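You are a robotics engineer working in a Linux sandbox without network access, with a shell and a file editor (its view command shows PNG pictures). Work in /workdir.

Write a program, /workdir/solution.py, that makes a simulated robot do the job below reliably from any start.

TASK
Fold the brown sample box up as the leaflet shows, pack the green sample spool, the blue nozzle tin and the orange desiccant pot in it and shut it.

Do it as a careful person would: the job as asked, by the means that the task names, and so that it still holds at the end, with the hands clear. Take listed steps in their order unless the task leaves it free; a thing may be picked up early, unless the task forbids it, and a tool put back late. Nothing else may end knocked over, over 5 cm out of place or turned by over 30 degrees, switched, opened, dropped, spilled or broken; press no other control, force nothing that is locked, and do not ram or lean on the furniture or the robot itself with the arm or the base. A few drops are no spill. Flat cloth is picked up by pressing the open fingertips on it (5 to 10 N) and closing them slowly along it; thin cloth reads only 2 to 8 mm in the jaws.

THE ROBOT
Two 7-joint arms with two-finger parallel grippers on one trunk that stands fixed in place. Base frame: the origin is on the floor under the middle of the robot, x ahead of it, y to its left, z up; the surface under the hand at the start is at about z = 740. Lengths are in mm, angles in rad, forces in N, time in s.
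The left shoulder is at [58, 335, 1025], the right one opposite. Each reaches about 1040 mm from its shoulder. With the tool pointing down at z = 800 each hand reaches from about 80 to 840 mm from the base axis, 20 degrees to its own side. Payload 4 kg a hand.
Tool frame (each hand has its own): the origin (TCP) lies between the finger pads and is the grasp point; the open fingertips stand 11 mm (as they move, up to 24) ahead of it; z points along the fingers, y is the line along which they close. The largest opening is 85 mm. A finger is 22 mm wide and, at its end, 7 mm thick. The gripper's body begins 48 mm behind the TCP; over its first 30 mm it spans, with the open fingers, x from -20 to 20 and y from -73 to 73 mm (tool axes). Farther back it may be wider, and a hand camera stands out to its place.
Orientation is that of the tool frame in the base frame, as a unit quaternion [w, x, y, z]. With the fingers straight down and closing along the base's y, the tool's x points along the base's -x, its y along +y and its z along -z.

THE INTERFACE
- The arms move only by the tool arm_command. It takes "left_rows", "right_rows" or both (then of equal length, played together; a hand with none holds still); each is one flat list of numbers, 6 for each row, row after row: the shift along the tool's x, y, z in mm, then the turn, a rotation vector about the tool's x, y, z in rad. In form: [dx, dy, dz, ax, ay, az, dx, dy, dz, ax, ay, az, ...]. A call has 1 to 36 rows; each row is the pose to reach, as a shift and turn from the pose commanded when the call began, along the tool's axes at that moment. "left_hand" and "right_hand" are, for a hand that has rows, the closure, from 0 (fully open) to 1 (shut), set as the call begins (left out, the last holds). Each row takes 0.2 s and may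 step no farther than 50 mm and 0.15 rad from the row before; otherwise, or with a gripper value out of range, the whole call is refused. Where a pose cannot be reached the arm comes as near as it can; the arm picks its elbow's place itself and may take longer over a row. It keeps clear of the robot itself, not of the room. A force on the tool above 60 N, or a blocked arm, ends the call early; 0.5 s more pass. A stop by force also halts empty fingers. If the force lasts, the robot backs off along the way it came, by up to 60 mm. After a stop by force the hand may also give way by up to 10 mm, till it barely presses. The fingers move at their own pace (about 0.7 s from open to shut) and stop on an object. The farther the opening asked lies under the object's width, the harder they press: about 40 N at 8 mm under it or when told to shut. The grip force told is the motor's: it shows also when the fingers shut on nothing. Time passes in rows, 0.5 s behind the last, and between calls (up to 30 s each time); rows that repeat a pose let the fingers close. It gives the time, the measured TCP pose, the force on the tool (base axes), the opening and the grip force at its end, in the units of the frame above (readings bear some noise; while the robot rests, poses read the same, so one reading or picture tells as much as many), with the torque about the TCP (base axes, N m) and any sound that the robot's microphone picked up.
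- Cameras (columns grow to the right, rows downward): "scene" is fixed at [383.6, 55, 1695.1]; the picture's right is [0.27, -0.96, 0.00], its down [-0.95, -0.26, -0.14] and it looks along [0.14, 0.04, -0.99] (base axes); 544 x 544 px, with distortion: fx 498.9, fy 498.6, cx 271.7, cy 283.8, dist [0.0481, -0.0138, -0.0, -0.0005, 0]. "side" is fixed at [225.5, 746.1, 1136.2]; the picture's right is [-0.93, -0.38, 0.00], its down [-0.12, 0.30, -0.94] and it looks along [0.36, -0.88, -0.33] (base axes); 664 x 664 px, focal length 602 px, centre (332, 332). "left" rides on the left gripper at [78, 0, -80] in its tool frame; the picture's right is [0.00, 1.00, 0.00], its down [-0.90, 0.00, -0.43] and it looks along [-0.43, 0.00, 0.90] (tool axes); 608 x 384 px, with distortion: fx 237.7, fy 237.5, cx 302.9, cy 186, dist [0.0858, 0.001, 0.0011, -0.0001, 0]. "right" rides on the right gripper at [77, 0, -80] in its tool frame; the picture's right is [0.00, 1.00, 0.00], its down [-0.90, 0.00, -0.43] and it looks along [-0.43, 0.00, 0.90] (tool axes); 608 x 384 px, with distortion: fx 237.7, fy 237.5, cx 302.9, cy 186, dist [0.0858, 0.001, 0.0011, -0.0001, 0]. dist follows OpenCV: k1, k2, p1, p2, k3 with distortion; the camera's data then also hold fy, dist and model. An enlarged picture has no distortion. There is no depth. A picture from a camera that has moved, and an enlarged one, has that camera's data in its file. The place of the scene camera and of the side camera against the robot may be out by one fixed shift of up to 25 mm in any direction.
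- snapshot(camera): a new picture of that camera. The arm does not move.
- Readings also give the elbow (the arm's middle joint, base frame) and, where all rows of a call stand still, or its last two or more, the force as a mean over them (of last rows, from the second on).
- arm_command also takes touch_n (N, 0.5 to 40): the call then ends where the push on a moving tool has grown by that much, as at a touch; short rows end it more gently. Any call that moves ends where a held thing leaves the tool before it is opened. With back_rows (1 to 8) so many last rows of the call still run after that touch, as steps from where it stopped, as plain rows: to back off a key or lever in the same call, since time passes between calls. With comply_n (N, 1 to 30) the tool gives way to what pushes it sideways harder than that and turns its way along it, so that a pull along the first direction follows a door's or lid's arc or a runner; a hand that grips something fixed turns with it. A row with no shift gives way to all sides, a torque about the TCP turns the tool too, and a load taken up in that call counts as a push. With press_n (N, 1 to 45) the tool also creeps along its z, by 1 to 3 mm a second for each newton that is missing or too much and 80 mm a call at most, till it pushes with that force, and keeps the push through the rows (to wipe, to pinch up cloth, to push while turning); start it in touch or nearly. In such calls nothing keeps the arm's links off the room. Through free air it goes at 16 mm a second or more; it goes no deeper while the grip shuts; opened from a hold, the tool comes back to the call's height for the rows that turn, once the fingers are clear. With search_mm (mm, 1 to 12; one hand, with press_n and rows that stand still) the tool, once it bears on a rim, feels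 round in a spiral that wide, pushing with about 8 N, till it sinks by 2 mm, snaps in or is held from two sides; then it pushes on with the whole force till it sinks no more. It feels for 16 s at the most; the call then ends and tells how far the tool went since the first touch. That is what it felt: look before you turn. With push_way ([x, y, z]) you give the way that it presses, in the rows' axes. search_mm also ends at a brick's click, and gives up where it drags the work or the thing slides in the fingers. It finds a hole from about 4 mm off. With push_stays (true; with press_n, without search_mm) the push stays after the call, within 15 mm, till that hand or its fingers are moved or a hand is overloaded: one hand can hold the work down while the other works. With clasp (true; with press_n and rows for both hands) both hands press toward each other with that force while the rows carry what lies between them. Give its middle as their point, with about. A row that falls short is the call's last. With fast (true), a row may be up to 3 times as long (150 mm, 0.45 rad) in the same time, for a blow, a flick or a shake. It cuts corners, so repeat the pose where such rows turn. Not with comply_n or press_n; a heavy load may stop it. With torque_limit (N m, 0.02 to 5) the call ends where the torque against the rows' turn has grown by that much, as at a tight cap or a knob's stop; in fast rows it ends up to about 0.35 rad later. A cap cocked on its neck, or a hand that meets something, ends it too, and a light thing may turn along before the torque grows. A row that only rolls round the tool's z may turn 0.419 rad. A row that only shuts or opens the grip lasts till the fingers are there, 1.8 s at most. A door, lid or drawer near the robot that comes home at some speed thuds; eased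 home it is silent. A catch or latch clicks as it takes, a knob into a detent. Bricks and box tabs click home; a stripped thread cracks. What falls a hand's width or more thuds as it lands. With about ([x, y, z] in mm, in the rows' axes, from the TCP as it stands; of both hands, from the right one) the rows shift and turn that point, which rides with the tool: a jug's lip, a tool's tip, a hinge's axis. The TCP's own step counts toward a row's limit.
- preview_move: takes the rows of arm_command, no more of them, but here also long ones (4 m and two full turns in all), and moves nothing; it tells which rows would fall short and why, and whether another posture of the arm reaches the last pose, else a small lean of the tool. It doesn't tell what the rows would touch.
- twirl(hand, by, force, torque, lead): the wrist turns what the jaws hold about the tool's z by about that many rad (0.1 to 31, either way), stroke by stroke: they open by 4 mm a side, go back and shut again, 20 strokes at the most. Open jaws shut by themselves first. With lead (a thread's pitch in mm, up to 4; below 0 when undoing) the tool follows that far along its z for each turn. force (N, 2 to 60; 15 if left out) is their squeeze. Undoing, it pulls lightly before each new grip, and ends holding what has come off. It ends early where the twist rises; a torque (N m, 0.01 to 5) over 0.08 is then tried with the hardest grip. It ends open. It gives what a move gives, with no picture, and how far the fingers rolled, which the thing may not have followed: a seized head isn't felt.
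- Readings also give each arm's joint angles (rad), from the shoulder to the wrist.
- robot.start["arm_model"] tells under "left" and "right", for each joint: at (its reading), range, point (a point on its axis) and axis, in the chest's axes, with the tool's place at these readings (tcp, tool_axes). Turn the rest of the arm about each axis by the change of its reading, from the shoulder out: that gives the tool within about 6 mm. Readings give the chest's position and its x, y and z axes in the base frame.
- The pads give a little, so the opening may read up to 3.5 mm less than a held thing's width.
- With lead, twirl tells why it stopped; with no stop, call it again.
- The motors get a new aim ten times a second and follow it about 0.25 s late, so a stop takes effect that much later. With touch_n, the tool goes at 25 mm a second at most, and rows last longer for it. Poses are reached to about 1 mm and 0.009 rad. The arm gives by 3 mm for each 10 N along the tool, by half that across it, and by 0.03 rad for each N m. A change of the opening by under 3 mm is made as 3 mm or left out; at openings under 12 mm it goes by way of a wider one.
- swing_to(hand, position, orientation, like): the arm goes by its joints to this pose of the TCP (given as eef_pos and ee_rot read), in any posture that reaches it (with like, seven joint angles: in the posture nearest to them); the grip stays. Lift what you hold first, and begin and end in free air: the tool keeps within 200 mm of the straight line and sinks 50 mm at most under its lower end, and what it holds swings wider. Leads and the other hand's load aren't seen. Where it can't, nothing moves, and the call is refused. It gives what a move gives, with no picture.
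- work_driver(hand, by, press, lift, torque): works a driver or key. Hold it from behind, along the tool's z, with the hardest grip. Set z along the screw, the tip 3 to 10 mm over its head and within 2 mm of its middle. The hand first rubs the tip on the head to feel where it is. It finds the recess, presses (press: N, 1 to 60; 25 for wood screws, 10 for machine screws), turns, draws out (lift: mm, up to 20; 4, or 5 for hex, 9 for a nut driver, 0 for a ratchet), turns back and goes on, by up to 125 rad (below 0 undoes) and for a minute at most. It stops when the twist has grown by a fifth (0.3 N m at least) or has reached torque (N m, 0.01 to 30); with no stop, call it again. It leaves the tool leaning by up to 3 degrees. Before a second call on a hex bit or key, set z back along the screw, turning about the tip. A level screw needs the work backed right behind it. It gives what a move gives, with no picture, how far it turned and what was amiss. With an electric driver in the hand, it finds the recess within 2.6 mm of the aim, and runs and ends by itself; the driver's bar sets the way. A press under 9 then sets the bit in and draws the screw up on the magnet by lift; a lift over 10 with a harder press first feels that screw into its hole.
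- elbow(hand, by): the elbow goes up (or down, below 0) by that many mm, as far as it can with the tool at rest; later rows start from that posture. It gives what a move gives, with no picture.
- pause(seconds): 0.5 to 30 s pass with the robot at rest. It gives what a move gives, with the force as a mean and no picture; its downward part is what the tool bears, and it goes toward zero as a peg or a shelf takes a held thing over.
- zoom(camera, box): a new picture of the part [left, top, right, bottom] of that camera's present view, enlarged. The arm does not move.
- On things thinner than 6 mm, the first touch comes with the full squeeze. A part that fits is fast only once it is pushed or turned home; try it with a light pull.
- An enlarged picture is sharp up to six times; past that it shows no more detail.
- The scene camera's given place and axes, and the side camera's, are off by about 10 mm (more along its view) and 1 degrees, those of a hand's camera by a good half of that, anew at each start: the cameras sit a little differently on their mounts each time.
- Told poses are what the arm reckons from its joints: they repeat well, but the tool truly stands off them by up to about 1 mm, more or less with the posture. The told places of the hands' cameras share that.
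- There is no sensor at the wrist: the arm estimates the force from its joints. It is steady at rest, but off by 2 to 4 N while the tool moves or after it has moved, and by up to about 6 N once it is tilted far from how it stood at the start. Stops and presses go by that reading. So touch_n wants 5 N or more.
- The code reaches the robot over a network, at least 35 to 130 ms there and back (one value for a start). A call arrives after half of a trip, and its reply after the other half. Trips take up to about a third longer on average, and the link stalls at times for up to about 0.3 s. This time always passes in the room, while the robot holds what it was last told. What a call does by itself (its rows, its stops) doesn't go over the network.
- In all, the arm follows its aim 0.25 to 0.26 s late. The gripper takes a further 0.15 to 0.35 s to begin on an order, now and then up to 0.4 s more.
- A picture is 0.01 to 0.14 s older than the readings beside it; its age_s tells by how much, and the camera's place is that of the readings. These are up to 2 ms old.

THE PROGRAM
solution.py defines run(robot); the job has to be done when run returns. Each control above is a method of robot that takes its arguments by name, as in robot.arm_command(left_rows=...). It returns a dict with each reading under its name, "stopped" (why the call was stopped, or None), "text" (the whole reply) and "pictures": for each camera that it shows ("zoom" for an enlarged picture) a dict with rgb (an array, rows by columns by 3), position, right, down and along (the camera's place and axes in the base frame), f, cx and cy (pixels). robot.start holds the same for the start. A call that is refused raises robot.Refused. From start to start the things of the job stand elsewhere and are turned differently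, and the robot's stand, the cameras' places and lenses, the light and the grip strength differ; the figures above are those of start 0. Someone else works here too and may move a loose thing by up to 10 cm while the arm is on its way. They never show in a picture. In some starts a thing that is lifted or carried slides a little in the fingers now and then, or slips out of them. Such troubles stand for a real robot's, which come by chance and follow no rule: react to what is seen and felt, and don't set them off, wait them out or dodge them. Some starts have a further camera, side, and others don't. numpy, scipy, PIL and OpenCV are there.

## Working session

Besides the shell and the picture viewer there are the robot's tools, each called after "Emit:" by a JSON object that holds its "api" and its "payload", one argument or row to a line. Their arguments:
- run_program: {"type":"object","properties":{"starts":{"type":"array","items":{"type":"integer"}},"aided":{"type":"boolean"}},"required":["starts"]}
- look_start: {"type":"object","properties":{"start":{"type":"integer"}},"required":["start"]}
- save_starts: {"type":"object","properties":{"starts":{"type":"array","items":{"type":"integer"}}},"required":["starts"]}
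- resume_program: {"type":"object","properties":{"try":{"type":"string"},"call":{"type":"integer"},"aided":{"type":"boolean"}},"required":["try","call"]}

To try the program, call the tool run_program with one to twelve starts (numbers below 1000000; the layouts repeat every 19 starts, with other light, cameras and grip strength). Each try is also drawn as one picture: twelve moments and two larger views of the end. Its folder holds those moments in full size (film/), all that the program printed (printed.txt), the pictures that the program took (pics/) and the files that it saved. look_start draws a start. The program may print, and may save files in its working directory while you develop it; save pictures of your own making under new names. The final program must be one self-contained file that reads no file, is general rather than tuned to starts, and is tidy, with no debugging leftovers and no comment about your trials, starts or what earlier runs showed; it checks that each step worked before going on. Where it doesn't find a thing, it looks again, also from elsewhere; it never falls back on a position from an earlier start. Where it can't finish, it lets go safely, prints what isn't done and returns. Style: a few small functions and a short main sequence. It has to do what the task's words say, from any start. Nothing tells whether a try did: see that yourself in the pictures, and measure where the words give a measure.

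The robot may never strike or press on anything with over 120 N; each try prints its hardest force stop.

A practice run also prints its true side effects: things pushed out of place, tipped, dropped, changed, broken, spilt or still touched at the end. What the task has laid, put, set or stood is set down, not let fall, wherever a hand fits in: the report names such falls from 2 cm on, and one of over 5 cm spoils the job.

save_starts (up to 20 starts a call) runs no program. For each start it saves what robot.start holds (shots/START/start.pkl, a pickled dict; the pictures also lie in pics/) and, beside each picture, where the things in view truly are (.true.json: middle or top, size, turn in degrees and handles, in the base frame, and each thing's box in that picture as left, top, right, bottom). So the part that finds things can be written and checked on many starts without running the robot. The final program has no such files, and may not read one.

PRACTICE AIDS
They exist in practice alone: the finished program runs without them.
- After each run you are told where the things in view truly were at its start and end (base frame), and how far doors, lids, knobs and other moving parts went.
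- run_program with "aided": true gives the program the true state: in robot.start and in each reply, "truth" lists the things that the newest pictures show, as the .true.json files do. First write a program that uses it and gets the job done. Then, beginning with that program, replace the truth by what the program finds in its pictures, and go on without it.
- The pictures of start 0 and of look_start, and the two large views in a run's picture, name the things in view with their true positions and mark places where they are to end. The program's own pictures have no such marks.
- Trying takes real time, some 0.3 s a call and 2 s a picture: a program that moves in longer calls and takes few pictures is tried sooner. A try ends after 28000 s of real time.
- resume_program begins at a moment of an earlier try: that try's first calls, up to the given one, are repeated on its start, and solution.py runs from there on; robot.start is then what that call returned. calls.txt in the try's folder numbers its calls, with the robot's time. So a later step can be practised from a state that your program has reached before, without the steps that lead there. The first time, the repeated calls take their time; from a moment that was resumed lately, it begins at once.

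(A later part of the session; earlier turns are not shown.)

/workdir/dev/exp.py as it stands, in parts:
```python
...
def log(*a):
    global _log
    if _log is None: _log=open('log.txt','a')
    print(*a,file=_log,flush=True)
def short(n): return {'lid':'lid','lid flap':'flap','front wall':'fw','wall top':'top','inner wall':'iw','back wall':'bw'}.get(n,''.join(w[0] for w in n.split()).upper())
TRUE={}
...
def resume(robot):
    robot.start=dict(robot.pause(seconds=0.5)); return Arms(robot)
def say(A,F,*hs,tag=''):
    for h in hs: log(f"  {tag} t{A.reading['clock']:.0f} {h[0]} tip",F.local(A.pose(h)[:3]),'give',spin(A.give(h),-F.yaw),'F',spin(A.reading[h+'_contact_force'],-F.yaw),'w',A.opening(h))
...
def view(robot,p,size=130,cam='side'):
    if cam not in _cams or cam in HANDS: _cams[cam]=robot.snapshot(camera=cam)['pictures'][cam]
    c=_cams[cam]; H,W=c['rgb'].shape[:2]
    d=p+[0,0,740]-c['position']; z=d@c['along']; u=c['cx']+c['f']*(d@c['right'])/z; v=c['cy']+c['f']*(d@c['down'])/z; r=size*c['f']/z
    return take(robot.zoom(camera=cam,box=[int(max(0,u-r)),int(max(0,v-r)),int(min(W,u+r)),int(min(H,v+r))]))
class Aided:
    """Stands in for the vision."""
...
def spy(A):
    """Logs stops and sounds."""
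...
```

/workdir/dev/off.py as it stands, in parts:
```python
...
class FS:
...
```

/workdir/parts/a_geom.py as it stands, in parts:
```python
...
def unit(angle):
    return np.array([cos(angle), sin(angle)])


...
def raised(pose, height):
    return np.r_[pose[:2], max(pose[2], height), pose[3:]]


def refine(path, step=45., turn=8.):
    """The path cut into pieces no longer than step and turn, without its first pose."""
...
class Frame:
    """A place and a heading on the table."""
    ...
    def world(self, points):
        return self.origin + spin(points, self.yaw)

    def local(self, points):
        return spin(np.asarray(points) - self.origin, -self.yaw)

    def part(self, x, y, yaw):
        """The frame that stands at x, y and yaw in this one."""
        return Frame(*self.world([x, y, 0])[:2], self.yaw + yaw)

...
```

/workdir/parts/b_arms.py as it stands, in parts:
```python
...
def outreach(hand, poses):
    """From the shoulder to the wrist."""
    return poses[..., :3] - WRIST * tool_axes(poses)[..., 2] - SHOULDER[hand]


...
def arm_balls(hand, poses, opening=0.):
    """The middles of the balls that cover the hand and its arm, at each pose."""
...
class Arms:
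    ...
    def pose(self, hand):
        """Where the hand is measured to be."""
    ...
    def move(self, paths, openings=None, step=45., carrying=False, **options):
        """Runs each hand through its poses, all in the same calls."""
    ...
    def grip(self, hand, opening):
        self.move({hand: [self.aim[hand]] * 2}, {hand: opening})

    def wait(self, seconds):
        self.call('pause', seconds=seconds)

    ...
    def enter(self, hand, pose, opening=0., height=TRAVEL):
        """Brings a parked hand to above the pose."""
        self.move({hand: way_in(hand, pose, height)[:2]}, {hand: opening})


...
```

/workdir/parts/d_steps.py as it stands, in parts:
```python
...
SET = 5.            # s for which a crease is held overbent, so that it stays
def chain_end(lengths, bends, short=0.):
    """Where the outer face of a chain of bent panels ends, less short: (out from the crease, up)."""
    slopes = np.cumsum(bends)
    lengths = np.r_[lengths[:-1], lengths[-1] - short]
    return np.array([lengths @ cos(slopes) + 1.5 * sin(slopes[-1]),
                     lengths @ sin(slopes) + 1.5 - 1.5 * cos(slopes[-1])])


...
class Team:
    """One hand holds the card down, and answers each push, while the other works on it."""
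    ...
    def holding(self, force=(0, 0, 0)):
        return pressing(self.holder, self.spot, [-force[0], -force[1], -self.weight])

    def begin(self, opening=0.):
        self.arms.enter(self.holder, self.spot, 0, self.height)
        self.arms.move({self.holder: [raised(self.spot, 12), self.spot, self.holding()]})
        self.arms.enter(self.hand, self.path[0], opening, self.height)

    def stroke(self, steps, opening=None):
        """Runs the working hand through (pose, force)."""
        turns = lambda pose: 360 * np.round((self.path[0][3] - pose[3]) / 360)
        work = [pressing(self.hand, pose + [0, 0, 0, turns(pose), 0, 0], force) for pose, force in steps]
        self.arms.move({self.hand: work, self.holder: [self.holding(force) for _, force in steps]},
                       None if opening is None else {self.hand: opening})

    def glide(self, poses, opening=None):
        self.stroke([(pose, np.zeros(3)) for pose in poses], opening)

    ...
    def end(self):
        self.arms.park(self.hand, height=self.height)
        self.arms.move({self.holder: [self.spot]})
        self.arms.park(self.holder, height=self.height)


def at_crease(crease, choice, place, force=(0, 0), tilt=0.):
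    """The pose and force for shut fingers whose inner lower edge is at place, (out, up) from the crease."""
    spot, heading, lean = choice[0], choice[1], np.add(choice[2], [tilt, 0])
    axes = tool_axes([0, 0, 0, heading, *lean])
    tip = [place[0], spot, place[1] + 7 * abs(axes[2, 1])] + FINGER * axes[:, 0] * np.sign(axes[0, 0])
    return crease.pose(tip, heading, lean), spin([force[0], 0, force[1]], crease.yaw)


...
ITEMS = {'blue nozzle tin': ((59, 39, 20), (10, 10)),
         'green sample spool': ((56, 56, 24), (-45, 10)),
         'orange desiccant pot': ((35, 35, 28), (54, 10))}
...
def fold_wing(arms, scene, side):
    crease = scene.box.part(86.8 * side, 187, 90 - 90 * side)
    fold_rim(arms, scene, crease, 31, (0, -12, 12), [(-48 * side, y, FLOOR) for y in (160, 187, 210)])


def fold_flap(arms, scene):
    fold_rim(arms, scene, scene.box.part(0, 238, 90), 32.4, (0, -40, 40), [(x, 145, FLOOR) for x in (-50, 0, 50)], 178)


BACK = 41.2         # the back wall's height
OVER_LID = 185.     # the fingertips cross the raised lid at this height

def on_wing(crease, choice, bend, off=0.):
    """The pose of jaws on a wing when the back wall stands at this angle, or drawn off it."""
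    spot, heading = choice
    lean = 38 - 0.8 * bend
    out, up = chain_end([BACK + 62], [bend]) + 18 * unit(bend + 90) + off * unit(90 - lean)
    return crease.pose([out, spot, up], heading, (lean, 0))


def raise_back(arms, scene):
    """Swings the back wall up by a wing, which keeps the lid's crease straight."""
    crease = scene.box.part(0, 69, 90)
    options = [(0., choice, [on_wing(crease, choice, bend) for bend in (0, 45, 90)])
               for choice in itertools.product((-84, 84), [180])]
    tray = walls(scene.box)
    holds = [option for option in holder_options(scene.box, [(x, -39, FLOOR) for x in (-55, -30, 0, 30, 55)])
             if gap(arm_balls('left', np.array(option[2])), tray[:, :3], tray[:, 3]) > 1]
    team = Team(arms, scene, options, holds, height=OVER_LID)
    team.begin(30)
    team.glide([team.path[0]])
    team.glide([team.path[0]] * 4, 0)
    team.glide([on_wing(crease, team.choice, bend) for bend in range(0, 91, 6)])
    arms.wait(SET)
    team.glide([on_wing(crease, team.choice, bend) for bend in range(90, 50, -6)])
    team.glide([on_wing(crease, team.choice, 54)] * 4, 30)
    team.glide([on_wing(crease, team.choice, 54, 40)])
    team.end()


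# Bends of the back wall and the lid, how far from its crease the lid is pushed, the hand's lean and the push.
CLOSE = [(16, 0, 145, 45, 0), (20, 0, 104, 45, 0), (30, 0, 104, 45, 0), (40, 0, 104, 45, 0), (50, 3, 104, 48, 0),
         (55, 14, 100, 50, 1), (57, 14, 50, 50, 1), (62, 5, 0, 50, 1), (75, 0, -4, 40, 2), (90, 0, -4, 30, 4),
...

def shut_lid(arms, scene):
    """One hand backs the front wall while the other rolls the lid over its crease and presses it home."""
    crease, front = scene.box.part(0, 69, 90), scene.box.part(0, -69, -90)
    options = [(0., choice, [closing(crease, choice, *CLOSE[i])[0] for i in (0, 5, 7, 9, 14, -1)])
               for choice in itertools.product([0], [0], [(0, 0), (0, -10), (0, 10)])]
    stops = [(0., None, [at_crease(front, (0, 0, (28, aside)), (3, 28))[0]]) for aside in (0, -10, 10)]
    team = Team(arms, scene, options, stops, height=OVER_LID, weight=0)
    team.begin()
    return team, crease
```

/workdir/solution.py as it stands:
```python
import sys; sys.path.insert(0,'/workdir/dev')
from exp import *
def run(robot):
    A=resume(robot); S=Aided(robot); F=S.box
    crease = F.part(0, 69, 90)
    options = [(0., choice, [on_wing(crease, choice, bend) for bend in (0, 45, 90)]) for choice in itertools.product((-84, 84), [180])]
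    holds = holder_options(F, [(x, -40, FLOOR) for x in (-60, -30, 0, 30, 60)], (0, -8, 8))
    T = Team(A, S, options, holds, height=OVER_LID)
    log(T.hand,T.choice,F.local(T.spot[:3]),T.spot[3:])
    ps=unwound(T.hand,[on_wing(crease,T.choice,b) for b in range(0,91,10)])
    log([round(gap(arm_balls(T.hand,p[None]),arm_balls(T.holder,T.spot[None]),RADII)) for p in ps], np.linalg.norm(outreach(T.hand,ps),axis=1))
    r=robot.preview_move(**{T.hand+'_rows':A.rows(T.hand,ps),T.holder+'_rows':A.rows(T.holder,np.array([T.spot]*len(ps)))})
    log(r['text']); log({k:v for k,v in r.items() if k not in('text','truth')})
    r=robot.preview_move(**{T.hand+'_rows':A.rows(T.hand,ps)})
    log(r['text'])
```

```bash
cd /workdir; for f in dev/load.py dev/exp.py dev/off.py dev/show.py dev/rect.py /tmp/sol_lid.py /tmp/t.py; do echo "#### $f"; cat $f; done
```

```text
#### dev/load.py
import glob
for _f in sorted(glob.glob('/workdir/parts/*.py')): exec(compile(open(_f).read(),_f,'exec'))
np.set_printoptions(precision=1,suppress=True,linewidth=200)
#### dev/exp.py
from load import *
import pickle
_log=None
def log(*a):
    global _log
    if _log is None: _log=open('log.txt','a')
    print(*a,file=_log,flush=True)
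def short(n): return {'lid':'lid','lid flap':'flap','front wall':'fw','wall top':'top','inner wall':'iw','back wall':'bw'}.get(n,''.join(w[0] for w in n.split()).upper())
TRUE={}
def take(rep):
    new={t['name'].replace('brown sample box ',''):t for t in rep.get('truth',[]) or []}
    TRUE.update(new); return new
def truth(robot,tag='',cam='scene'):
    new=take(robot.snapshot(camera=cam)); b=TRUE['brown sample box']
    log(tag,'BOX',b['centre'],b['yaw'],b['tilt'],' '.join(f"{short(n)}={t['now']:.0f}" for n,t in sorted(new.items()) if abs(t.get('now',0))>0.5))
    return Frame(b['centre'][0],b['centre'][1],b['yaw'])
def resume(robot):
    robot.start=dict(robot.pause(seconds=0.5)); return Arms(robot)
def say(A,F,*hs,tag=''):
    for h in hs: log(f"  {tag} t{A.reading['clock']:.0f} {h[0]} tip",F.local(A.pose(h)[:3]),'give',spin(A.give(h),-F.yaw),'F',spin(A.reading[h+'_contact_force'],-F.yaw),'w',A.opening(h))
_cams={}
def view(robot,p,size=130,cam='side'):
    if cam not in _cams or cam in HANDS: _cams[cam]=robot.snapshot(camera=cam)['pictures'][cam]
    c=_cams[cam]; H,W=c['rgb'].shape[:2]
    d=p+[0,0,740]-c['position']; z=d@c['along']; u=c['cx']+c['f']*(d@c['right'])/z; v=c['cy']+c['f']*(d@c['down'])/z; r=size*c['f']/z
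    return take(robot.zoom(camera=cam,box=[int(max(0,u-r)),int(max(0,v-r)),int(min(W,u+r)),int(min(H,v+r))]))
class Aided:
    """Stands in for the vision."""
    def __init__(s,robot): s.robot=robot; take(robot.start); s.look()
    def look(s,tag=''):
        s.box=truth(s.robot,tag); return s.box
    def item(s,name):
        t=TRUE[name]; return Frame(*t['centre'][:2],t['yaw'])
    def obstacles(s,but=None):
        return np.array([[*t['centre'][:2],t['centre'][2]-740,np.hypot(*t['size'][:2])/2*(0.75 if 'tin' not in n else 1)] for n,t in TRUE.items() if n in ITEMS and n!=but]+[[0,0,-999,1]])

def spy(A):
    """Logs stops and sounds."""
    call=A.call
    def c(control,**k):
        r=call(control,**k)
        h=re.findall('heard:.*',r['text'])
        if r['stopped'] or h or 'short by' in r['text']: log(f"  t{r['clock']:.0f}",(r['stopped'] or '')[:70],h,re.findall('.*short by.*',r['text']))
        return r
    A.call=c; return A
def items(F): log('  items',{n.split()[-1]:(F.local(np.array(t['centre'])-[0,0,740]).round().tolist(),round(wrap(t['yaw']-F.yaw)),t['tilt']) for n,t in TRUE.items() if n in ITEMS})
#### dev/off.py
from exp import *
class FakeArms:
    def __getattr__(s,n): raise SystemError
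class FS:
    def __init__(s,box,obs=()): s.box=box; s.obs=np.array(list(obs)+[[0,0,-999,1]],float)
    def obstacles(s): return s.obs
#### dev/show.py
import sys,glob,cv2,numpy as np,os
d=sorted(glob.glob('/workdir/runs/*'),key=os.path.getmtime)[-1] if len(sys.argv)<2 or sys.argv[1]=='-' else glob.glob('/workdir/runs/'+sys.argv[1]+'*')[0]
pat=sys.argv[2] if len(sys.argv)>2 else 'zoom'
W=int(sys.argv[3]) if len(sys.argv)>3 else 400
print(d)
if os.path.exists(d+'/log.txt') and len(sys.argv)<5: print(open(d+'/log.txt').read())
fs=[f for f in sorted(glob.glob(d+'/pics/*.png')) if any(p in os.path.basename(f) for p in pat.split(',')) and not os.path.basename(f).startswith('000')]
if fs:
    ims=[]
    for f in fs:
        im=cv2.imread(f); im=cv2.resize(im,(W,int(W*im.shape[0]/im.shape[1])),interpolation=cv2.INTER_AREA)
        cv2.putText(im,os.path.basename(f)[:-4],(3,14),0,.5,(0,255,255),1); ims.append(im)
    H=max(i.shape[0] for i in ims); ims=[cv2.copyMakeBorder(i,0,H-i.shape[0],0,0,0) for i in ims]
    c=min(len(ims),max(1,1600//W)); ims+=[np.zeros_like(ims[0])]*(-len(ims)%c)
    cv2.imwrite('/tmp/a.png',np.vstack([np.hstack(ims[i:i+c]) for i in range(0,len(ims),c)]))
#### dev/rect.py
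import cv2, numpy as np, json
def load(f):
    c={k:(np.array(v) if isinstance(v,list) else v) for k,v in json.load(open(f+'.json')).items()}; c['rgb']=cv2.imread(f+'.png')[...,::-1].copy(); return c
def project(c,P):
    d=np.asarray(P,float)-c['position']; z=d@c['along']; x=d@c['right']/z; y=d@c['down']/z
    if 'dist' in c:
        k1,k2,p1,p2,k3=c['dist']; r2=x*x+y*y; g=1+r2*(k1+r2*(k2+r2*k3))
        x,y=x*g+2*p1*x*y+p2*(r2+2*x*x), y*g+p1*(r2+2*y*y)+2*p2*x*y
    return np.stack([c['cx']+c['f']*x,c['cy']+c.get('fy',c['f'])*y],-1)
def rectify(c,x0,y0,yaw,xr,yr,s,z=743):
    X,Y=np.meshgrid(np.arange(xr[0],xr[1],1/s),np.arange(yr[1],yr[0],-1/s)); a=np.radians(yaw)
    P=np.stack([x0+X*np.cos(a)-Y*np.sin(a),y0+X*np.sin(a)+Y*np.cos(a),np.full_like(X,z)],-1)
    uv=project(c,P).astype(np.float32); return cv2.remap(c['rgb'],uv[...,0],uv[...,1],cv2.INTER_CUBIC)
#### /tmp/sol_lid.py
import sys; sys.path.insert(0,'/workdir/dev')
from exp import *
def run(robot):
    A=spy(resume(robot)); S=Aided(robot); F=S.box
    def lk(t):
        say(A,F,*HANDS,tag=t); new=view(robot,F.world([0,70,60]),190); b=TRUE['brown sample box']
        log('    ',b['centre'],b['yaw'],b['tilt'],{short(n):new[n]['now'] for n in ('back wall','lid','lid flap','left lid wing','right lid wing','left back ear','right back ear','wall top') if n in new})
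    w=A.wait
    def wait(s): w(s); lk('wait')
    A.wait=wait
    raise_back(A,S); F=S.look(); lk('raised')
    T,crease=shut_lid(A,S); lk('begun')
    for i,j in ((0,6),(6,8),(8,10),(10,12),(12,13),(13,14),(14,15),(15,16),(16,19)):
        T.stroke([closing(crease,T.choice,*c) for c in CLOSE[i:j]]); lk(str(CLOSE[j-1]))
    T.stroke([closing(crease,T.choice,90,92,112,0,8)]*2); A.wait(5)
    T.height=95; T.end(); lk('off'); A.wait(10)
#### /tmp/t.py
import sys; sys.path.insert(0,'/workdir/dev')
from off import *
import time
for x,y,yaw in ((462,-95,6),(420,-60,0),(520,-60,0),(560,-60,0),(560,0,0),(560,-120,0),(500,0,0),(500,-60,-20),(500,-60,20)):
    F=Frame(x,y,yaw); S=FS(F,[[*F.world([*p,3+sz[2]/2]),sz[0]*.55] for sz,p in ITEMS.values()])
    crease = F.part(0, 69, 90); tray=walls(F); t=time.time()
    options = [(0., choice, [on_wing(crease, choice, bend) for bend in (0, 45, 90)]) for choice in itertools.product((-84, 84), [180])]
    holds = [o for o in holder_options(F, [(x, -39, FLOOR) for x in (-55, -30, 0, 30, 55)]) if gap(arm_balls('left', np.array(o[2])), tray[:, :3], tray[:, 3]) > 1]
    try: T = Team(None, S, options, holds, height=OVER_LID)
    except Trouble: print(x,y,yaw,'none',len(holds),[ (r[1],r[2]) for r in ranked(options,S.obs)]); continue
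    ps=unwound(T.hand,[on_wing(crease,T.choice,b) for b in range(0,91,10)])
    print(x,y,yaw,T.hand,T.choice,F.local(T.spot[:3]),T.spot[3:],min(round(gap(arm_balls(T.hand,p[None]),arm_balls(T.holder,T.spot[None]),RADII)) for p in ps), np.linalg.norm(outreach(T.hand,ps),axis=1)[[0,-1]],round(time.time()-t,1))
```

```bash
cd /workdir; ls runs | tail -12; ls runs/056_start10 runs/056_start10/pics; cat runs/056_start10/log.txt; ls start0/pics shots/10 shots/10/pics
```

```text
045_start10
046_start10
047_start10
048_start10
049_start10
050_start10
051_start10
052_start10
053_start10
054_start10
055_start10
056_start10
runs/056_start10:
calls.txt
film
film.png
log.txt
pics
printed.txt
solution.py

runs/056_start10/pics:
259_zoom.json
259_zoom.png
261_scene.json
261_scene.png
 BOX [462.0, -95.0, 742.0] 6.0 0 fw=89 iw=89 LLW=101 LS=89 flap=101 RFE=90 top=90
left (84, 180) [ 60. -40.   4.] [6.  8.  0.8]
[196, 186, 168, 150, 133, 107, 50, 4, -6, 13] [288.1 307.1 338.2 377.9 423.3 471.8 521.9 572.2 621.7 669.6]
left hand would fall short: row 1, 2, 3, 4, 5, 6, 7, 8, 9, 10 (row 1: joint 7 at its end (1 is at the shoulder); short by 46.0 mm and 0.384 rad; another posture of the arm reaches the last pose)
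{'stopped': None, 'left hand would fall short': 'row 1, 2, 3, 4, 5, 6, 7, 8, 9, 10 (row 1: joint 7 at its end (1 is at the shoulder); short by 46.0 mm and 0.384 rad; another posture of the arm reaches the last pose)', 'pictures': {}}
left hand would fall short: row 1, 2, 3, 4, 5, 6, 7, 8, 9, 10 (row 1: joint 7 at its end (1 is at the shoulder); short by 46.0 mm and 0.384 rad; another posture of the arm reaches the last pose)
shots/10:
pics
start.pkl

shots/10/pics:
000_left.json
000_left.png
000_left.true.json
000_right.json
000_right.png
000_right.true.json
000_scene.json
000_scene.png
000_scene.true.json
000_side.json
000_side.png
000_side.true.json

start0/pics:
000_left.json
000_left.png
000_right.json
000_right.png
000_scene.json
000_scene.png
000_side.json
000_side.png
```

View /workdir/start0/pics/000_scene.png

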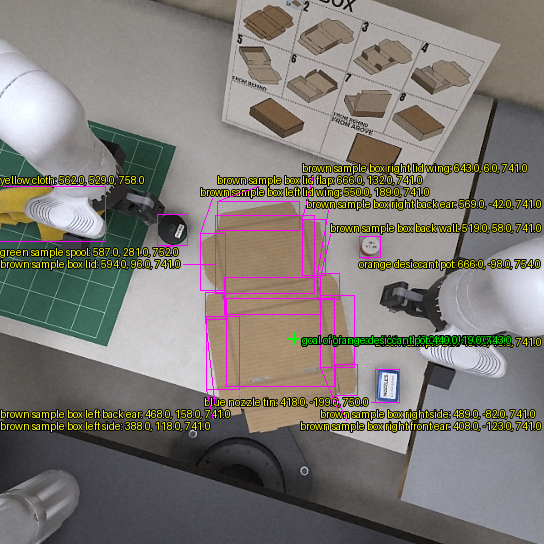

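```bash
cd /workdir; python - <<'E'
import re
s=open('parts/d_steps.py').read()
a=s.index("def on_wing"); b=s.index("# Bends of the back wall and the lid")
s=s[:a]+'''def on_wing(crease, choice, bend, off=0.):
    """The pose of jaws on a wing when the back wall stands at this angle, or drawn off it."""
    spot, heading = choice
    lean = 42 - 0.8 * bend
    out, up = chain_end([BACK + 62], [bend]) + 18 * unit(bend + 90) + off * unit(90 - lean)
    return crease.pose([out, spot, up], heading, (lean, 0))


def raise_back(arms, scene):
    """One hand holds a side wall; the other swings the back wall up by a wing, which keeps the lid straight."""
    crease = scene.box.part(0, 69, 90)
    options = [(0., choice, [on_wing(crease, choice, bend) for bend in (0, 45, 90)])
               for choice in itertools.product((-85.5, 85.5), (0, 180))]
    holds = [(0., None, [scene.box.pose([x, -28, 24], heading, (0, -lean))])
             for x, heading, lean in itertools.product((-91.5, 91.5), (-90, 90), (20, 35))]
    team = Team(arms, scene, options, holds, height=OVER_LID, weight=0)
    team.begin(30, 24)
    arms.grip(team.holder, 0)
    team.glide([team.path[0]])
    team.glide([team.path[0]] * 4, 0)
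    team.glide([on_wing(crease, team.choice, bend) for bend in range(0, 91, 6)])
    arms.wait(SET)
    team.glide([on_wing(crease, team.choice, bend) for bend in range(90, 50, -6)])
    team.glide([on_wing(crease, team.choice, 54)] * 4, 30)
    team.glide([on_wing(crease, team.choice, 54, 40)])
    arms.grip(team.holder, 24)
    team.end()


'''+s[b:]
s=s.replace('''    def begin(self, opening=0.):
        self.arms.enter(self.holder, self.spot, 0, self.height)
        self.arms.move({self.holder: [raised(self.spot, 12), self.spot, self.holding()]})''','''    def begin(self, opening=0., holder_opening=0.):
        self.arms.enter(self.holder, self.spot, holder_opening, self.height)
        self.arms.move({self.holder: [raised(self.spot, 12), self.spot, self.holding()]})''')
open('parts/d_steps.py','w').write(s)
E
cat > /tmp/t.py <<'E'
import sys; sys.path.insert(0,'/workdir/dev')
from off import *
import time
class Stop(Exception): pass
import load
def begin(self,*a): raise Stop(self)
Team.begin=begin
for x,y,yaw in ((462,-95,6),(420,-60,0),(420,-60,-20),(520,-60,0),(520,-60,-20),(560,-60,0),(560,-60,-20),(600,-60,-20),(560,0,0),(560,0,-20),(560,-120,0),(500,0,0),(500,-60,-20),(500,-60,20)):
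    F=Frame(x,y,yaw); S=FS(F,[[*F.world([*p,3+sz[2]/2]),sz[0]*.55] for sz,p in ITEMS.values()])
    out=[]
    for f in (lambda:fold_wing(None,S,-1),lambda:fold_wing(None,S,1),lambda:fold_flap(None,S),lambda:raise_back(None,S),lambda:shut_lid(None,S)):
        try: f()
        except Trouble: out.append('none')
        except Stop as e:
            T=e.args[0]; ps=refine(T.path,40,10)
            out.append(f"{T.hand[0]} gap{gap(arm_balls(T.hand,ps),arm_balls(T.holder,T.spot[None]),RADII):.0f} {np.linalg.norm(outreach(T.hand,ps),axis=1).min():.0f}-{np.linalg.norm(outreach(T.hand,ps),axis=1).max():.0f}"+(f" {T.choice} {F.local(T.spot[:3])[0]:.0f}" if len(out)==3 else ''))
    print((x,y,yaw),' | '.join(out))
E
time python /tmp/t.py
```

```text
(462, -95, 6) r gap30 499-523 | l gap30 520-552 | l gap38 383-404 | l gap29 301-653 (85.5, 180) 91 | l gap9 408-657
(420, -60, 0) r gap25 529-546 | l gap30 488-523 | l gap26 353-368 | l gap74 451-687 (-85.5, 180) -92 | l gap9 413-605
(420, -60, -20) r gap26 520-531 | r gap32 597-618 | l gap28 439-440 | l gap74 398-543 (85.5, 180) 92 | l gap9 422-510
(520, -60, 0) r gap26 528-553 | l gap26 557-595 | l gap26 446-458 | l gap27 381-643 (85.5, 180) 92 | l gap9 413-594
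(520, -60, -20) r gap29 583-598 | r gap35 626-652 | l gap30 502-506 | l gap63 495-594 (85.5, 180) 92 | l gap9 517-577
(560, -60, 0) r gap26 556-582 | l gap25 596-633 | l gap30 456-467 | l gap67 421-667 (85.5, 180) 92 | l gap9 453-622
(560, -60, -20) r gap28 600-617 | r gap30 631-656 | l gap38 649-653 | l gap56 533-618 (85.5, 180) 92 | l gap9 554-616
(600, -60, -20) r gap28 630-648 | r gap30 666-692 | l gap36 608-613 | l gap49 570-644 (85.5, 180) 92 | l gap9 591-656
(560, 0, 0) r gap26 599-624 | l gap46 599-636 | l gap30 579-584 | l gap22 418-622 (85.5, 180) 92 | l gap9 451-583
(560, 0, -20) r gap28 643-658 | l gap26 619-658 | l gap38 634-641 | l gap62 519-573 (85.5, 180) 92 | l gap9 535-625
(560, -120, 0) r gap26 515-543 | l gap26 613-649 | l gap30 476-492 | l gap56 432-714 (85.5, 180) 92 | l gap9 451-665
(500, 0, 0) r gap25 610-630 | l gap35 541-578 | l gap30 384-391 | l gap36 358-584 (85.5, 180) 92 | l gap9 493-626
(500, -60, -20) r gap29 570-584 | r gap35 608-634 | l gap38 513-517 | l gap66 475-583 (85.5, 180) 92 | l gap9 497-560
(500, -60, 20) r gap27 498-527 | l gap30 492-521 | l gap28 314-346 | none | l gap9 336-655
real	0m17.523s
user	0m17.539s
sys	0m0.088s
```

```bash
cd /workdir; cp /tmp/sol_lid.py solution.py; cp /tmp/sol_lid.py dev/sol_lid.py
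```

```text
(no output)
```

Emit:
{"api": "resume_program", "payload": {
  "try": "049_start10",
  "call": 211,
  "aided": true
}}

```text
start 10: the program crashed; ended at 570 s after 46 calls; force stops 0; side effects: kit box front is still touched; kit box back is still touched; kit box lid is still touched; picture: runs/057_start10/film.png
truly, at the start (base frame, mm): brown sample box middle [417.0, 4.0, 741.0], turned -88.0 degrees; green sample spool middle [490.0, 235.0, 752.0], turned 70.0 degrees; brown sample box inside top [419.0, 4.0, 743.0], turned -88.0 degrees; blue nozzle tin middle [339.0, -200.0, 750.0], turned 106.0 degrees; orange desiccant pot middle [449.0, -205.0, 754.0], turned -25.0 degrees; brown sample box left back ear middle [502.0, 119.0, 741.0], turned to 0.0 degrees (shut 90.0, open 0.0); brown sample box left lid wing middle [590.0, 112.0, 741.0], turned to 0.0 degrees (shut 90.0, open 0.0); brown sample box left side middle [413.0, 116.0, 741.0], turned to 0.0 degrees (shut 90.0, open 0.0); brown sample box right back ear middle [510.0, -105.0, 741.0], turned to 0.0 degrees (shut 90.0, open 0.0); brown sample box back wall middle [507.0, 7.0, 741.0], turned to -0.0 degrees (shut 90.0, open 0.0); brown sample box lid middle [591.0, 10.0, 741.0], turned to -0.0 degrees (shut 90.0, open 0.0); brown sample box right side middle [421.0, -108.0, 741.0], turned to 0.0 degrees (shut 90.0, open 0.0); brown sample box right lid wing middle [597.0, -92.0, 741.0], turned to 0.0 degrees (shut 90.0, open 0.0); brown sample box lid flap middle [671.0, 13.0, 741.0], turned to 0.0 degrees (shut 90.0, open 0.0); brown sample box right front ear middle [329.0, -111.0, 741.0], turned to -0.0 degrees (shut 90.0, open 0.0); brown sample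 box left front ear middle [322.0, 113.0, 741.0], turned to -0.0 degrees (shut 90.0, open 0.0)
truly, at the end (base frame, mm): brown sample box middle [479.0, -118.0, 747.0], turned 0.0 degrees; green sample spool middle [432.0, -150.0, 758.0], turned 161.0 degrees; orange desiccant pot middle [314.0, -369.0, 754.0], turned -168.0 degrees; brown sample box wall top middle [478.0, -187.0, 783.0], turned to 89.6 degrees (shut 90.0, open 0.0); brown sample box front wall middle [478.0, -189.0, 762.0], turned to 89.3 degrees (shut 90.0, open 0.0); brown sample box inner wall middle [478.0, -182.0, 763.0], turned to 89.4 degrees (shut 90.0, open 0.0); brown sample box back wall middle [479.0, -51.0, 773.0], turned to 91.3 degrees (shut 90.0, open 0.0); brown sample box lid middle [479.0, -92.0, 845.0], turned to 30.6 degrees (shut 90.0, open 0.0); brown sample box left back ear middle [410.0, -60.0, 772.0], turned to 106.9 degrees (shut 90.0, open 0.0); brown sample box left lid wing middle [392.0, -105.0, 838.0], turned to 90.5 degrees (shut 90.0, open 0.0); brown sample box right lid wing middle [563.0, -106.0, 838.0], turned to 100.1 degrees (shut 90.0, open 0.0); brown sample box lid flap middle [479.0, -140.0, 884.0], turned to 101.4 degrees (shut 90.0, open 0.0); brown sample box left side middle [387.0, -119.0, 768.0], turned to 89.1 degrees (shut 90.0, open 0.0); brown sample box right side middle [570.0, -120.0, 768.0], turned to 90.1 degrees (shut 90.0, open 0.0); box leaflet middle [861.0, -20.0, 873.0], turned -89.0 degrees
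truly, parts that move: brown sample box left back ear turns from 90 (shut) to 0 (open) degrees: 0 at the start, 0 to 110.6 on the way, 106.9 at the end; brown sample box left lid wing turns from 90 (shut) to 0 (open) degrees: 0 at the start, 0 to 101.3 on the way, 90.5 at the end; brown sample box left side turns from 90 (shut) to 0 (open) degrees: 0 at the start, 0 to 89.3 on the way, 89.1 at the end; brown sample box right back ear turns from 90 (shut) to 0 (open) degrees: 0 at the start, 0 to 110.7 on the way, 107.4 at the end; brown sample box back wall turns from 90 (shut) to 0 (open) degrees: -0 at the start, -0 to 91.6 on the way, 91.3 at the end; brown sample box lid turns from 90 (shut) to 0 (open) degrees: -0 at the start, -0 to 30.7 on the way, 30.6 at the end; brown sample box right side turns from 90 (shut) to 0 (open) degrees: 0 at the start, 0 to 91.7 on the way, 90.1 at the end; brown sample box right lid wing turns from 90 (shut) to 0 (open) degrees: 0 at the start, 0 to 100.1 on the way, 100.1 at the end
Traceback (most recent call last):
  File "solution.py", line 14, in run
    T.stroke([closing(crease,T.choice,*c) for c in CLOSE[i:j]]); lk(str(CLOSE[j-1]))
    ~~~~~~~~^^^^^^^^^^^^^^^^^^^^^^^^^^^^^^^^^^^^^^^^^^^^^^^^^^^
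  File "/workdir/parts/d_steps.py", line 52, in stroke
    self.arms.move({self.hand: work, self.holder: [self.holding(force) for _, force in steps]},
    ~~~~~~~~~~~~~~^^^^^^^^^^^^^^^^^^^^^^^^^^^^^^^^^^^^^^^^^^^^^^^^^^^^^^^^^^^^^^^^^^^^^^^^^^^^^
  File "/workdir/parts/b_arms.py", line 131, in move
    raise Trouble(stop or 'a pose is out of reach')
load.Trouble: stopped in row 3 (left hand): the arm was blocked; the commanded pose is now the measured one
```

```bash
cd /workdir; python dev/show.py - zoom 400
```

```text
/workdir/runs/057_start10
 BOX [462.0, -95.0, 742.0] 6.0 0 fw=89 iw=89 LLW=101 LS=89 flap=101 RFE=90 top=90
  wait t530 l tip [-86.1  53.5 106.7] give [-0.6  1.   2. ] F [-3.1  3.4  1.3] w 3.1
  wait t530 r tip [ 93.9 -31.9  24.2] give [ 2.4 -3.9  0.2] F [ 4.3 -1.9  0.2] w 3.7
     [465.0, -100.0, 742.0] 7.0 1 {'lid': 0.3, 'flap': 101.4, 'LLW': 89.1, 'RLW': 100.1, 'LBE': 88.9, 'RBE': 89.2, 'top': 89.8}
 BOX [463.0, -95.0, 741.0] 6.0 0 fw=89 iw=89 LBE=84 LLW=90 LS=89 flap=101 RLW=100 top=90
  raised t544 l tip [-60.4 504.4 185. ] give [0.2 0.3 0. ] F [1.9 0.8 1.4] w 29.9
  raised t544 r tip [-145.7 -292.4  184.8] give [-1.5 -0.9 -0.2] F [2.2 0.7 0.9] w 24.1
     [463.0, -95.0, 741.0] 6.0 0 {'lid': 0.2, 'flap': 101.4, 'LLW': 90.5, 'RLW': 100.1, 'top': 89.8}
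  begun t558 l tip [  1.6 256.8 185.7] give [0.9 0.6 0.7] F [-0.5 -2.2  2.3] w 0.0
  begun t558 r tip [ -0.2 -83.   24.1] give [ 0.3 -1.3  0.1] F [-0.2  0.3  0.2] w 0.0
     [463.0, -95.0, 741.0] 6.0 0 {'bw': 39.7, 'lid': 0.2, 'flap': 101.4, 'LLW': 90.5, 'LBE': 84.2, 'RBE': 86.0, 'top': 89.8}
  (55, 14, 100, 50, 1) t560 l tip [  1.  136.  122.3] give [ 0.1 -0.5  1.4] F [-2.1 -3.7  2.2] w 0.0
  (55, 14, 100, 50, 1) t560 r tip [ -0.7 -81.3  24.5] give [-0.3 -0.3  0.4] F [ 2.3 -1.   0.3] w 0.0
     [463.0, -95.0, 742.0] 6.0 0 {'bw': 63.1, 'lid': 3.2, 'flap': 101.4, 'LLW': 90.5, 'RLW': 100.1, 'LBE': 87.1, 'top': 89.8}
  (62, 5, 0, 50, 1) t562 l tip [ 1.4 96.3 30.7] give [ 0.5 -0.   0.5] F [-0.4 -1.5  1.8] w 0.0
  (62, 5, 0, 50, 1) t562 r tip [ -0.7 -81.8  24.5] give [-0.3 -0.8  0.5] F [ 2.3 -2.3  0.6] w 0.0
     [463.0, -96.0, 742.0] 6.0 0 {'bw': 62.7, 'lid': 0.9, 'flap': 101.4, 'LLW': 90.5, 'RLW': 100.1, 'LBE': 87.0, 'RBE': 87.8, 'top': 89.7}
  (90, 0, -4, 30, 4) t564 l tip [ 1.  79.7 34.7] give [ 0.1  2.4 -0.1] F [0.8 2.4 1.2] w 0.0
  (90, 0, -4, 30, 4) t564 r tip [  0.2 -80.9  23.7] give [ 0.7 -2.3 -0.3] F [ 3.9 -2.9  0.2] w 0.0
     [463.0, -95.0, 742.0] 6.0 0 {'bw': 90.6, 'lid': 0.4, 'flap': 101.4, 'LLW': 90.5, 'RLW': 100.1, 'LBE': 90.0, 'RBE': 90.0, 'top': 89.7}
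  (90, 30, 15, 18, 3) t565 l tip [ 1.4 74.6 54.8] give [1.1 3.1 0.9] F [0.8 4.2 0.6] w 0.0
  (90, 30, 15, 18, 3) t565 r tip [  0.1 -83.1  23.5] give [ 0.6 -3.5 -0.5] F [ 4.2 -5.  -0.3] w 0.0
     [463.0, -95.0, 751.0] 6.0 8 {'bw': 90.6, 'lid': 0.4, 'flap': 101.4, 'LLW': 90.5, 'RLW': 100.1, 'LBE': 90.0, 'RBE': 90.0, 'top': 89.7}
  (90, 50, 15, 10, 4) t566 l tip [ 1.4 73.1 52.4] give [1.6 5.3 0.9] F [0.5 8.9 3. ] w 0.0
  (90, 50, 15, 10, 4) t566 r tip [  0.9 -85.4  23.6] give [ 1.3 -5.7 -0.3] F [ 2.5 -7.8 -0.1] w 0.0
     [464.0, -98.0, 749.0] 6.0 6 {'bw': 90.6, 'lid': 5.8, 'flap': 101.4, 'LLW': 90.5, 'RLW': 100.1, 'LBE': 90.1, 'RBE': 90.2, 'top': 89.7}
  (90, 65, 15, 4, 4) t567 l tip [ 0.6 72.2 49.2] give [1.  5.9 0.1] F [-1.1  9.2  1.7] w 0.0
  (90, 65, 15, 4, 4) t567 r tip [  1.  -87.   23.8] give [ 1.5 -6.6 -0.2] F [ 2.9 -7.2 -0.6] w 0.0
     [464.0, -101.0, 747.0] 7.0 4 {'bw': 90.7, 'lid': 13.6, 'flap': 101.4, 'LLW': 90.5, 'RLW': 100.1, 'LBE': 91.6, 'RBE': 91.7, 'top': 89.7}
  (90, 78, 16, 0, 5) t568 l tip [ 1.4 71.7 47.2] give [2.  7.  1.2] F [ 0.9 10.8  1.6] w 0.0
  (90, 78, 16, 0, 5) t568 r tip [  1.1 -88.4  23.8] give [ 1.6 -7.5 -0.2] F [ 3.  -9.  -0.3] w 0.0
     [464.0, -102.0, 745.0] 7.0 3 {'bw': 90.9, 'lid': 19.3, 'flap': 101.4, 'LLW': 90.5, 'RLW': 100.1, 'LBE': 96.3, 'RBE': 96.5, 'top': 89.7}
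  (90, 86, 20, 0, 5) t568 l tip [ 1.4 69.  45.1] give [2.1 8.2 1.2] F [ 1.4 13.9  2.4] w 0.0
  (90, 86, 20, 0, 5) t568 r tip [  1.3 -90.5  23.9] give [ 1.8 -9.1 -0.1] F [  0.8 -13.8   1.7] w 0.0
     [465.0, -105.0, 744.0] 7.0 2 {'bw': 91.6, 'lid': 19.8, 'flap': 101.4, 'LLW': 90.5, 'RLW': 100.1, 'LBE': 110.6, 'RBE': 110.7, 'top': 89.7}
  t570 stopped in row 3 (left hand): the arm was blocked; the commanded pose  [] []
```

View /tmp/a.png

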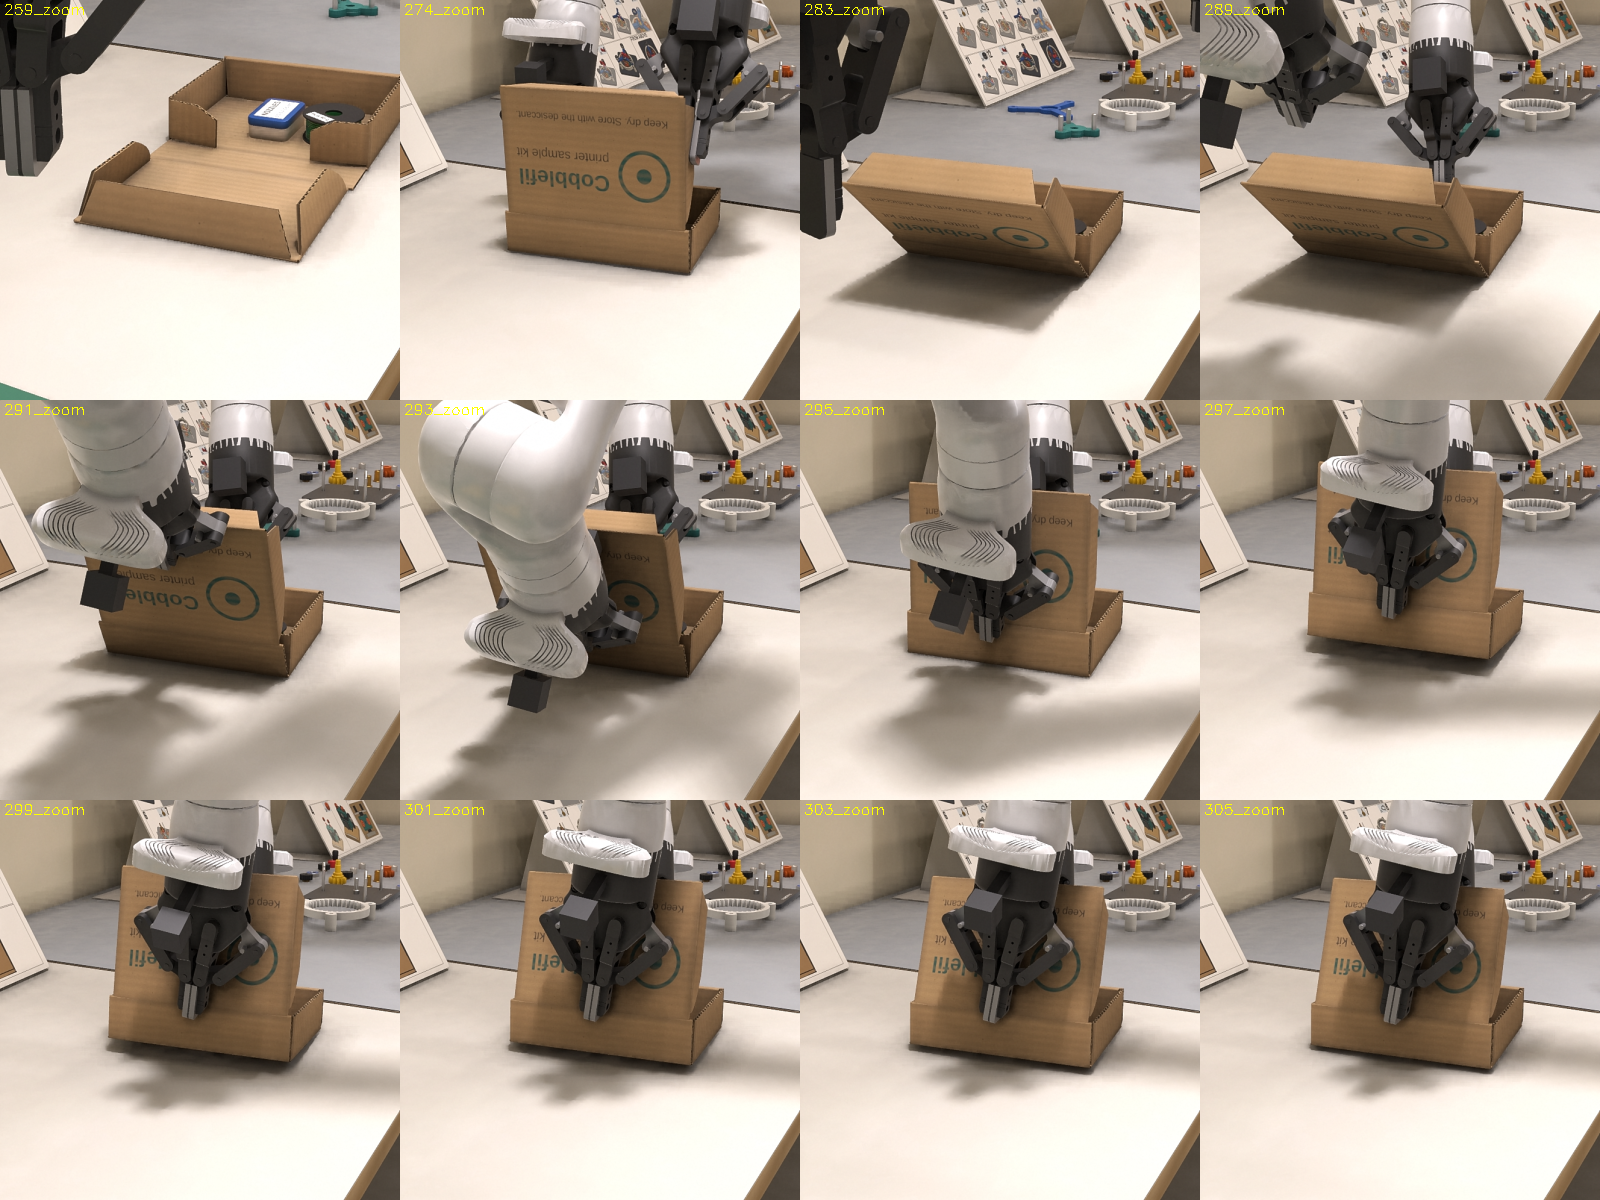

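```bash
cd /workdir; python - <<'E'
s=open('parts/d_steps.py').read()
a=s.index("# Bends of the back wall and the lid"); b=s.index("def shut_lid")
s=s[:a]+'''# Bends of the back wall and the lid, how far from its crease the lid is pushed, the hand's lean and its push down.
CLOSE = [(16, 0, 145, 45, 0), (20, 0, 104, 45, 0), (40, 0, 104, 45, 0), (55, 14, 100, 50, 0), (57, 14, 50, 50, 0),
         (62, 3, 11, 50, 0), (70, 12, 11, 45, 0), (80, 20, 11, 35, 0), (88, 30, 11, 25, 1), (90, 45, 11, 15, 2),
         (90, 60, 11, 8, 3), (90, 75, 12, 0, 4), (90, 88, 26, 0, 3), (90, 91, 50, 0, 2), (90, 91, 100, 0, 2)]


def closing(crease, choice, wall, lid, reach, tilt, down):
    forward = np.interp(wall, [50, 90], [0, 3.5])
    return at_crease(crease, choice, chain_end([BACK, reach], [wall, lid]), (-forward, -down), tilt)


'''+s[b:]
s=s.replace("for i in (0, 5, 7, 9, 14, -1)]","for i in (0, 3, 5, 8, 11, -1)]")
open('parts/d_steps.py','w').write(s)
E
grep -n "pause\|zoom\|snapshot" runs/057_start10/calls.txt | sed -n '1,200p' | tail -22; sed -n '225,240p' runs/057_start10/calls.txt | cut -c1-120
cat > solution.py <<'E'
import sys; sys.path.insert(0,'/workdir/dev')
from exp import *
def run(robot):
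    A=spy(resume(robot)); S=Aided(robot); F=S.box
    def lk(t):
        say(A,F,*HANDS,tag=t); new=view(robot,F.world([0,30,60]),170); b=TRUE['brown sample box']
        log('    ',b['centre'],b['yaw'],b['tilt'],{short(n):new[n]['now'] for n in ('back wall','lid','lid flap','left lid wing','right lid wing','left back ear','right back ear','wall top') if n in new})
    T,crease=shut_lid(A,S)
    try:
      for i,j in ((0,6),(6,8),(8,9),(9,10),(10,11),(11,12),(12,13),(13,14),(14,15)):
        T.stroke([closing(crease,T.choice,*c) for c in CLOSE[i:j]]); lk(str(CLOSE[j-1]))
      A.wait(5); lk('held')
    except Trouble as e: log(e)
    T.height=95; T.end(); lk('off'); A.wait(10); lk('later')
E
```

```text
200:200 474.7 s pause
201:201 474.8 s zoom
204:204 485.0 s pause
205:205 485.1 s zoom
210:210 495.0 s snapshot
211:211 495.1 s zoom
212:212 496.2 s pause
213:213 496.4 s snapshot
223:223 529.5 s pause
224:224 529.6 s snapshot
225:225 529.7 s zoom
233:233 544.1 s snapshot
234:234 544.3 s zoom
240:240 558.1 s zoom
242:242 560.6 s zoom
244:244 562.1 s zoom
246:246 563.7 s zoom
248:248 564.9 s zoom
250:250 565.9 s zoom
252:252 566.8 s zoom
254:254 567.7 s zoom
256:256 568.6 s zoom
225 529.7 s zoom
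226 532.5 s arm_command
227 535.0 s arm_command
228 535.8 s arm_command
229 537.2 s arm_command
230 540.2 s arm_command
231 541.0 s arm_command
232 544.0 s arm_command
233 544.1 s snapshot
234 544.3 s zoom
235 549.1 s arm_command
236 550.4 s arm_command
237 552.2 s arm_command
238 557.1 s arm_command
239 558.0 s arm_command
240 558.1 s zoom
```

Emit:
{"api": "resume_program", "payload": {
  "try": "057_start10",
  "call": 234,
  "aided": true
}}

```text
start 10: the program ran to its end; ended at 594 s after 34 calls; force stops 0; side effects: none; picture: runs/058_start10/film.png
truly, at the start (base frame, mm): brown sample box middle [417.0, 4.0, 741.0], turned -88.0 degrees; green sample spool middle [490.0, 235.0, 752.0], turned 70.0 degrees; brown sample box inside top [419.0, 4.0, 743.0], turned -88.0 degrees; blue nozzle tin middle [339.0, -200.0, 750.0], turned 106.0 degrees; orange desiccant pot middle [449.0, -205.0, 754.0], turned -25.0 degrees; brown sample box left back ear middle [502.0, 119.0, 741.0], turned to 0.0 degrees (shut 90.0, open 0.0); brown sample box left lid wing middle [590.0, 112.0, 741.0], turned to 0.0 degrees (shut 90.0, open 0.0); brown sample box left side middle [413.0, 116.0, 741.0], turned to 0.0 degrees (shut 90.0, open 0.0); brown sample box right back ear middle [510.0, -105.0, 741.0], turned to 0.0 degrees (shut 90.0, open 0.0); brown sample box back wall middle [507.0, 7.0, 741.0], turned to -0.0 degrees (shut 90.0, open 0.0); brown sample box lid middle [591.0, 10.0, 741.0], turned to -0.0 degrees (shut 90.0, open 0.0); brown sample box right side middle [421.0, -108.0, 741.0], turned to 0.0 degrees (shut 90.0, open 0.0); brown sample box right lid wing middle [597.0, -92.0, 741.0], turned to 0.0 degrees (shut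 90.0, open 0.0); brown sample box lid flap middle [671.0, 13.0, 741.0], turned to 0.0 degrees (shut 90.0, open 0.0); brown sample box right front ear middle [329.0, -111.0, 741.0], turned to -0.0 degrees (shut 90.0, open 0.0); brown sample box left front ear middle [322.0, 113.0, 741.0], turned to -0.0 degrees (shut 90.0, open 0.0)
truly, at the end (base frame, mm): brown sample box middle [462.0, -93.0, 741.0], turned 7.0 degrees; green sample spool middle [414.0, -88.0, 755.0], turned 157.0 degrees; brown sample box inside top [461.0, -92.0, 743.0], turned 7.0 degrees; blue nozzle tin middle [469.0, -83.0, 753.0], turned -83.0 degrees; orange desiccant pot middle [314.0, -369.0, 754.0], turned -168.0 degrees; yellow cloth middle [512.0, 529.0, 758.0], its own corners [[441.0, 600.0, 743.0], [511.0, 522.0, 743.0], [637.0, 484.0, 743.0], [444.0, 516.0, 743.0]], 25% lying open; brown sample box wall top middle [470.0, -159.0, 783.0], turned to 89.4 degrees (shut 90.0, open 0.0); brown sample box front wall middle [470.0, -162.0, 762.0], turned to 89.3 degrees (shut 90.0, open 0.0); brown sample box inner wall middle [469.0, -155.0, 762.0], turned to 89.6 degrees (shut 90.0, open 0.0); planet carrier middle [569.0, -546.0, 758.0], turned -81.0 degrees; brown sample box left side middle [370.0, -105.0, 762.0], turned to 89.1 degrees (shut 90.0, open 0.0); ring gear middle [529.0, -672.0, 754.0], turned -108.0 degrees; brown sample box left lid wing middle [367.0, -40.0, 835.0], turned to 90.5 degrees (shut 90.0, open 0.0); brown sample box lid flap middle [455.0, -43.0, 891.0], turned to 101.3 degrees (shut 90.0, open 0.0); brown sample box left back ear middle [385.0, -35.0, 762.0], turned to 85.9 degrees (shut 90.0, open 0.0); brown sample box lid middle [452.0, -14.0,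 836.0], turned to 52.0 degrees (shut 90.0, open 0.0)
truly, parts that move: brown sample box left back ear turns from 90 (shut) to 0 (open) degrees: 0 at the start, 0 to 108.1 on the way, 85.9 at the end; brown sample box left lid wing turns from 90 (shut) to 0 (open) degrees: 0 at the start, 0 to 101.3 on the way, 90.5 at the end; brown sample box left side turns from 90 (shut) to 0 (open) degrees: 0 at the start, 0 to 89.3 on the way, 89.1 at the end; brown sample box right back ear turns from 90 (shut) to 0 (open) degrees: 0 at the start, 0 to 108.3 on the way, 86.9 at the end; brown sample box back wall turns from 90 (shut) to 0 (open) degrees: -0 at the start, -0 to 91.5 on the way, 51.2 at the end; brown sample box lid turns from 90 (shut) to 0 (open) degrees: -0 at the start, -0 to 89.3 on the way, 52 at the end; brown sample box right side turns from 90 (shut) to 0 (open) degrees: 0 at the start, 0 to 91.7 on the way, 90.4 at the end; brown sample box right lid wing turns from 90 (shut) to 0 (open) degrees: 0 at the start, 0 to 100.1 on the way, 100.1 at the end
```

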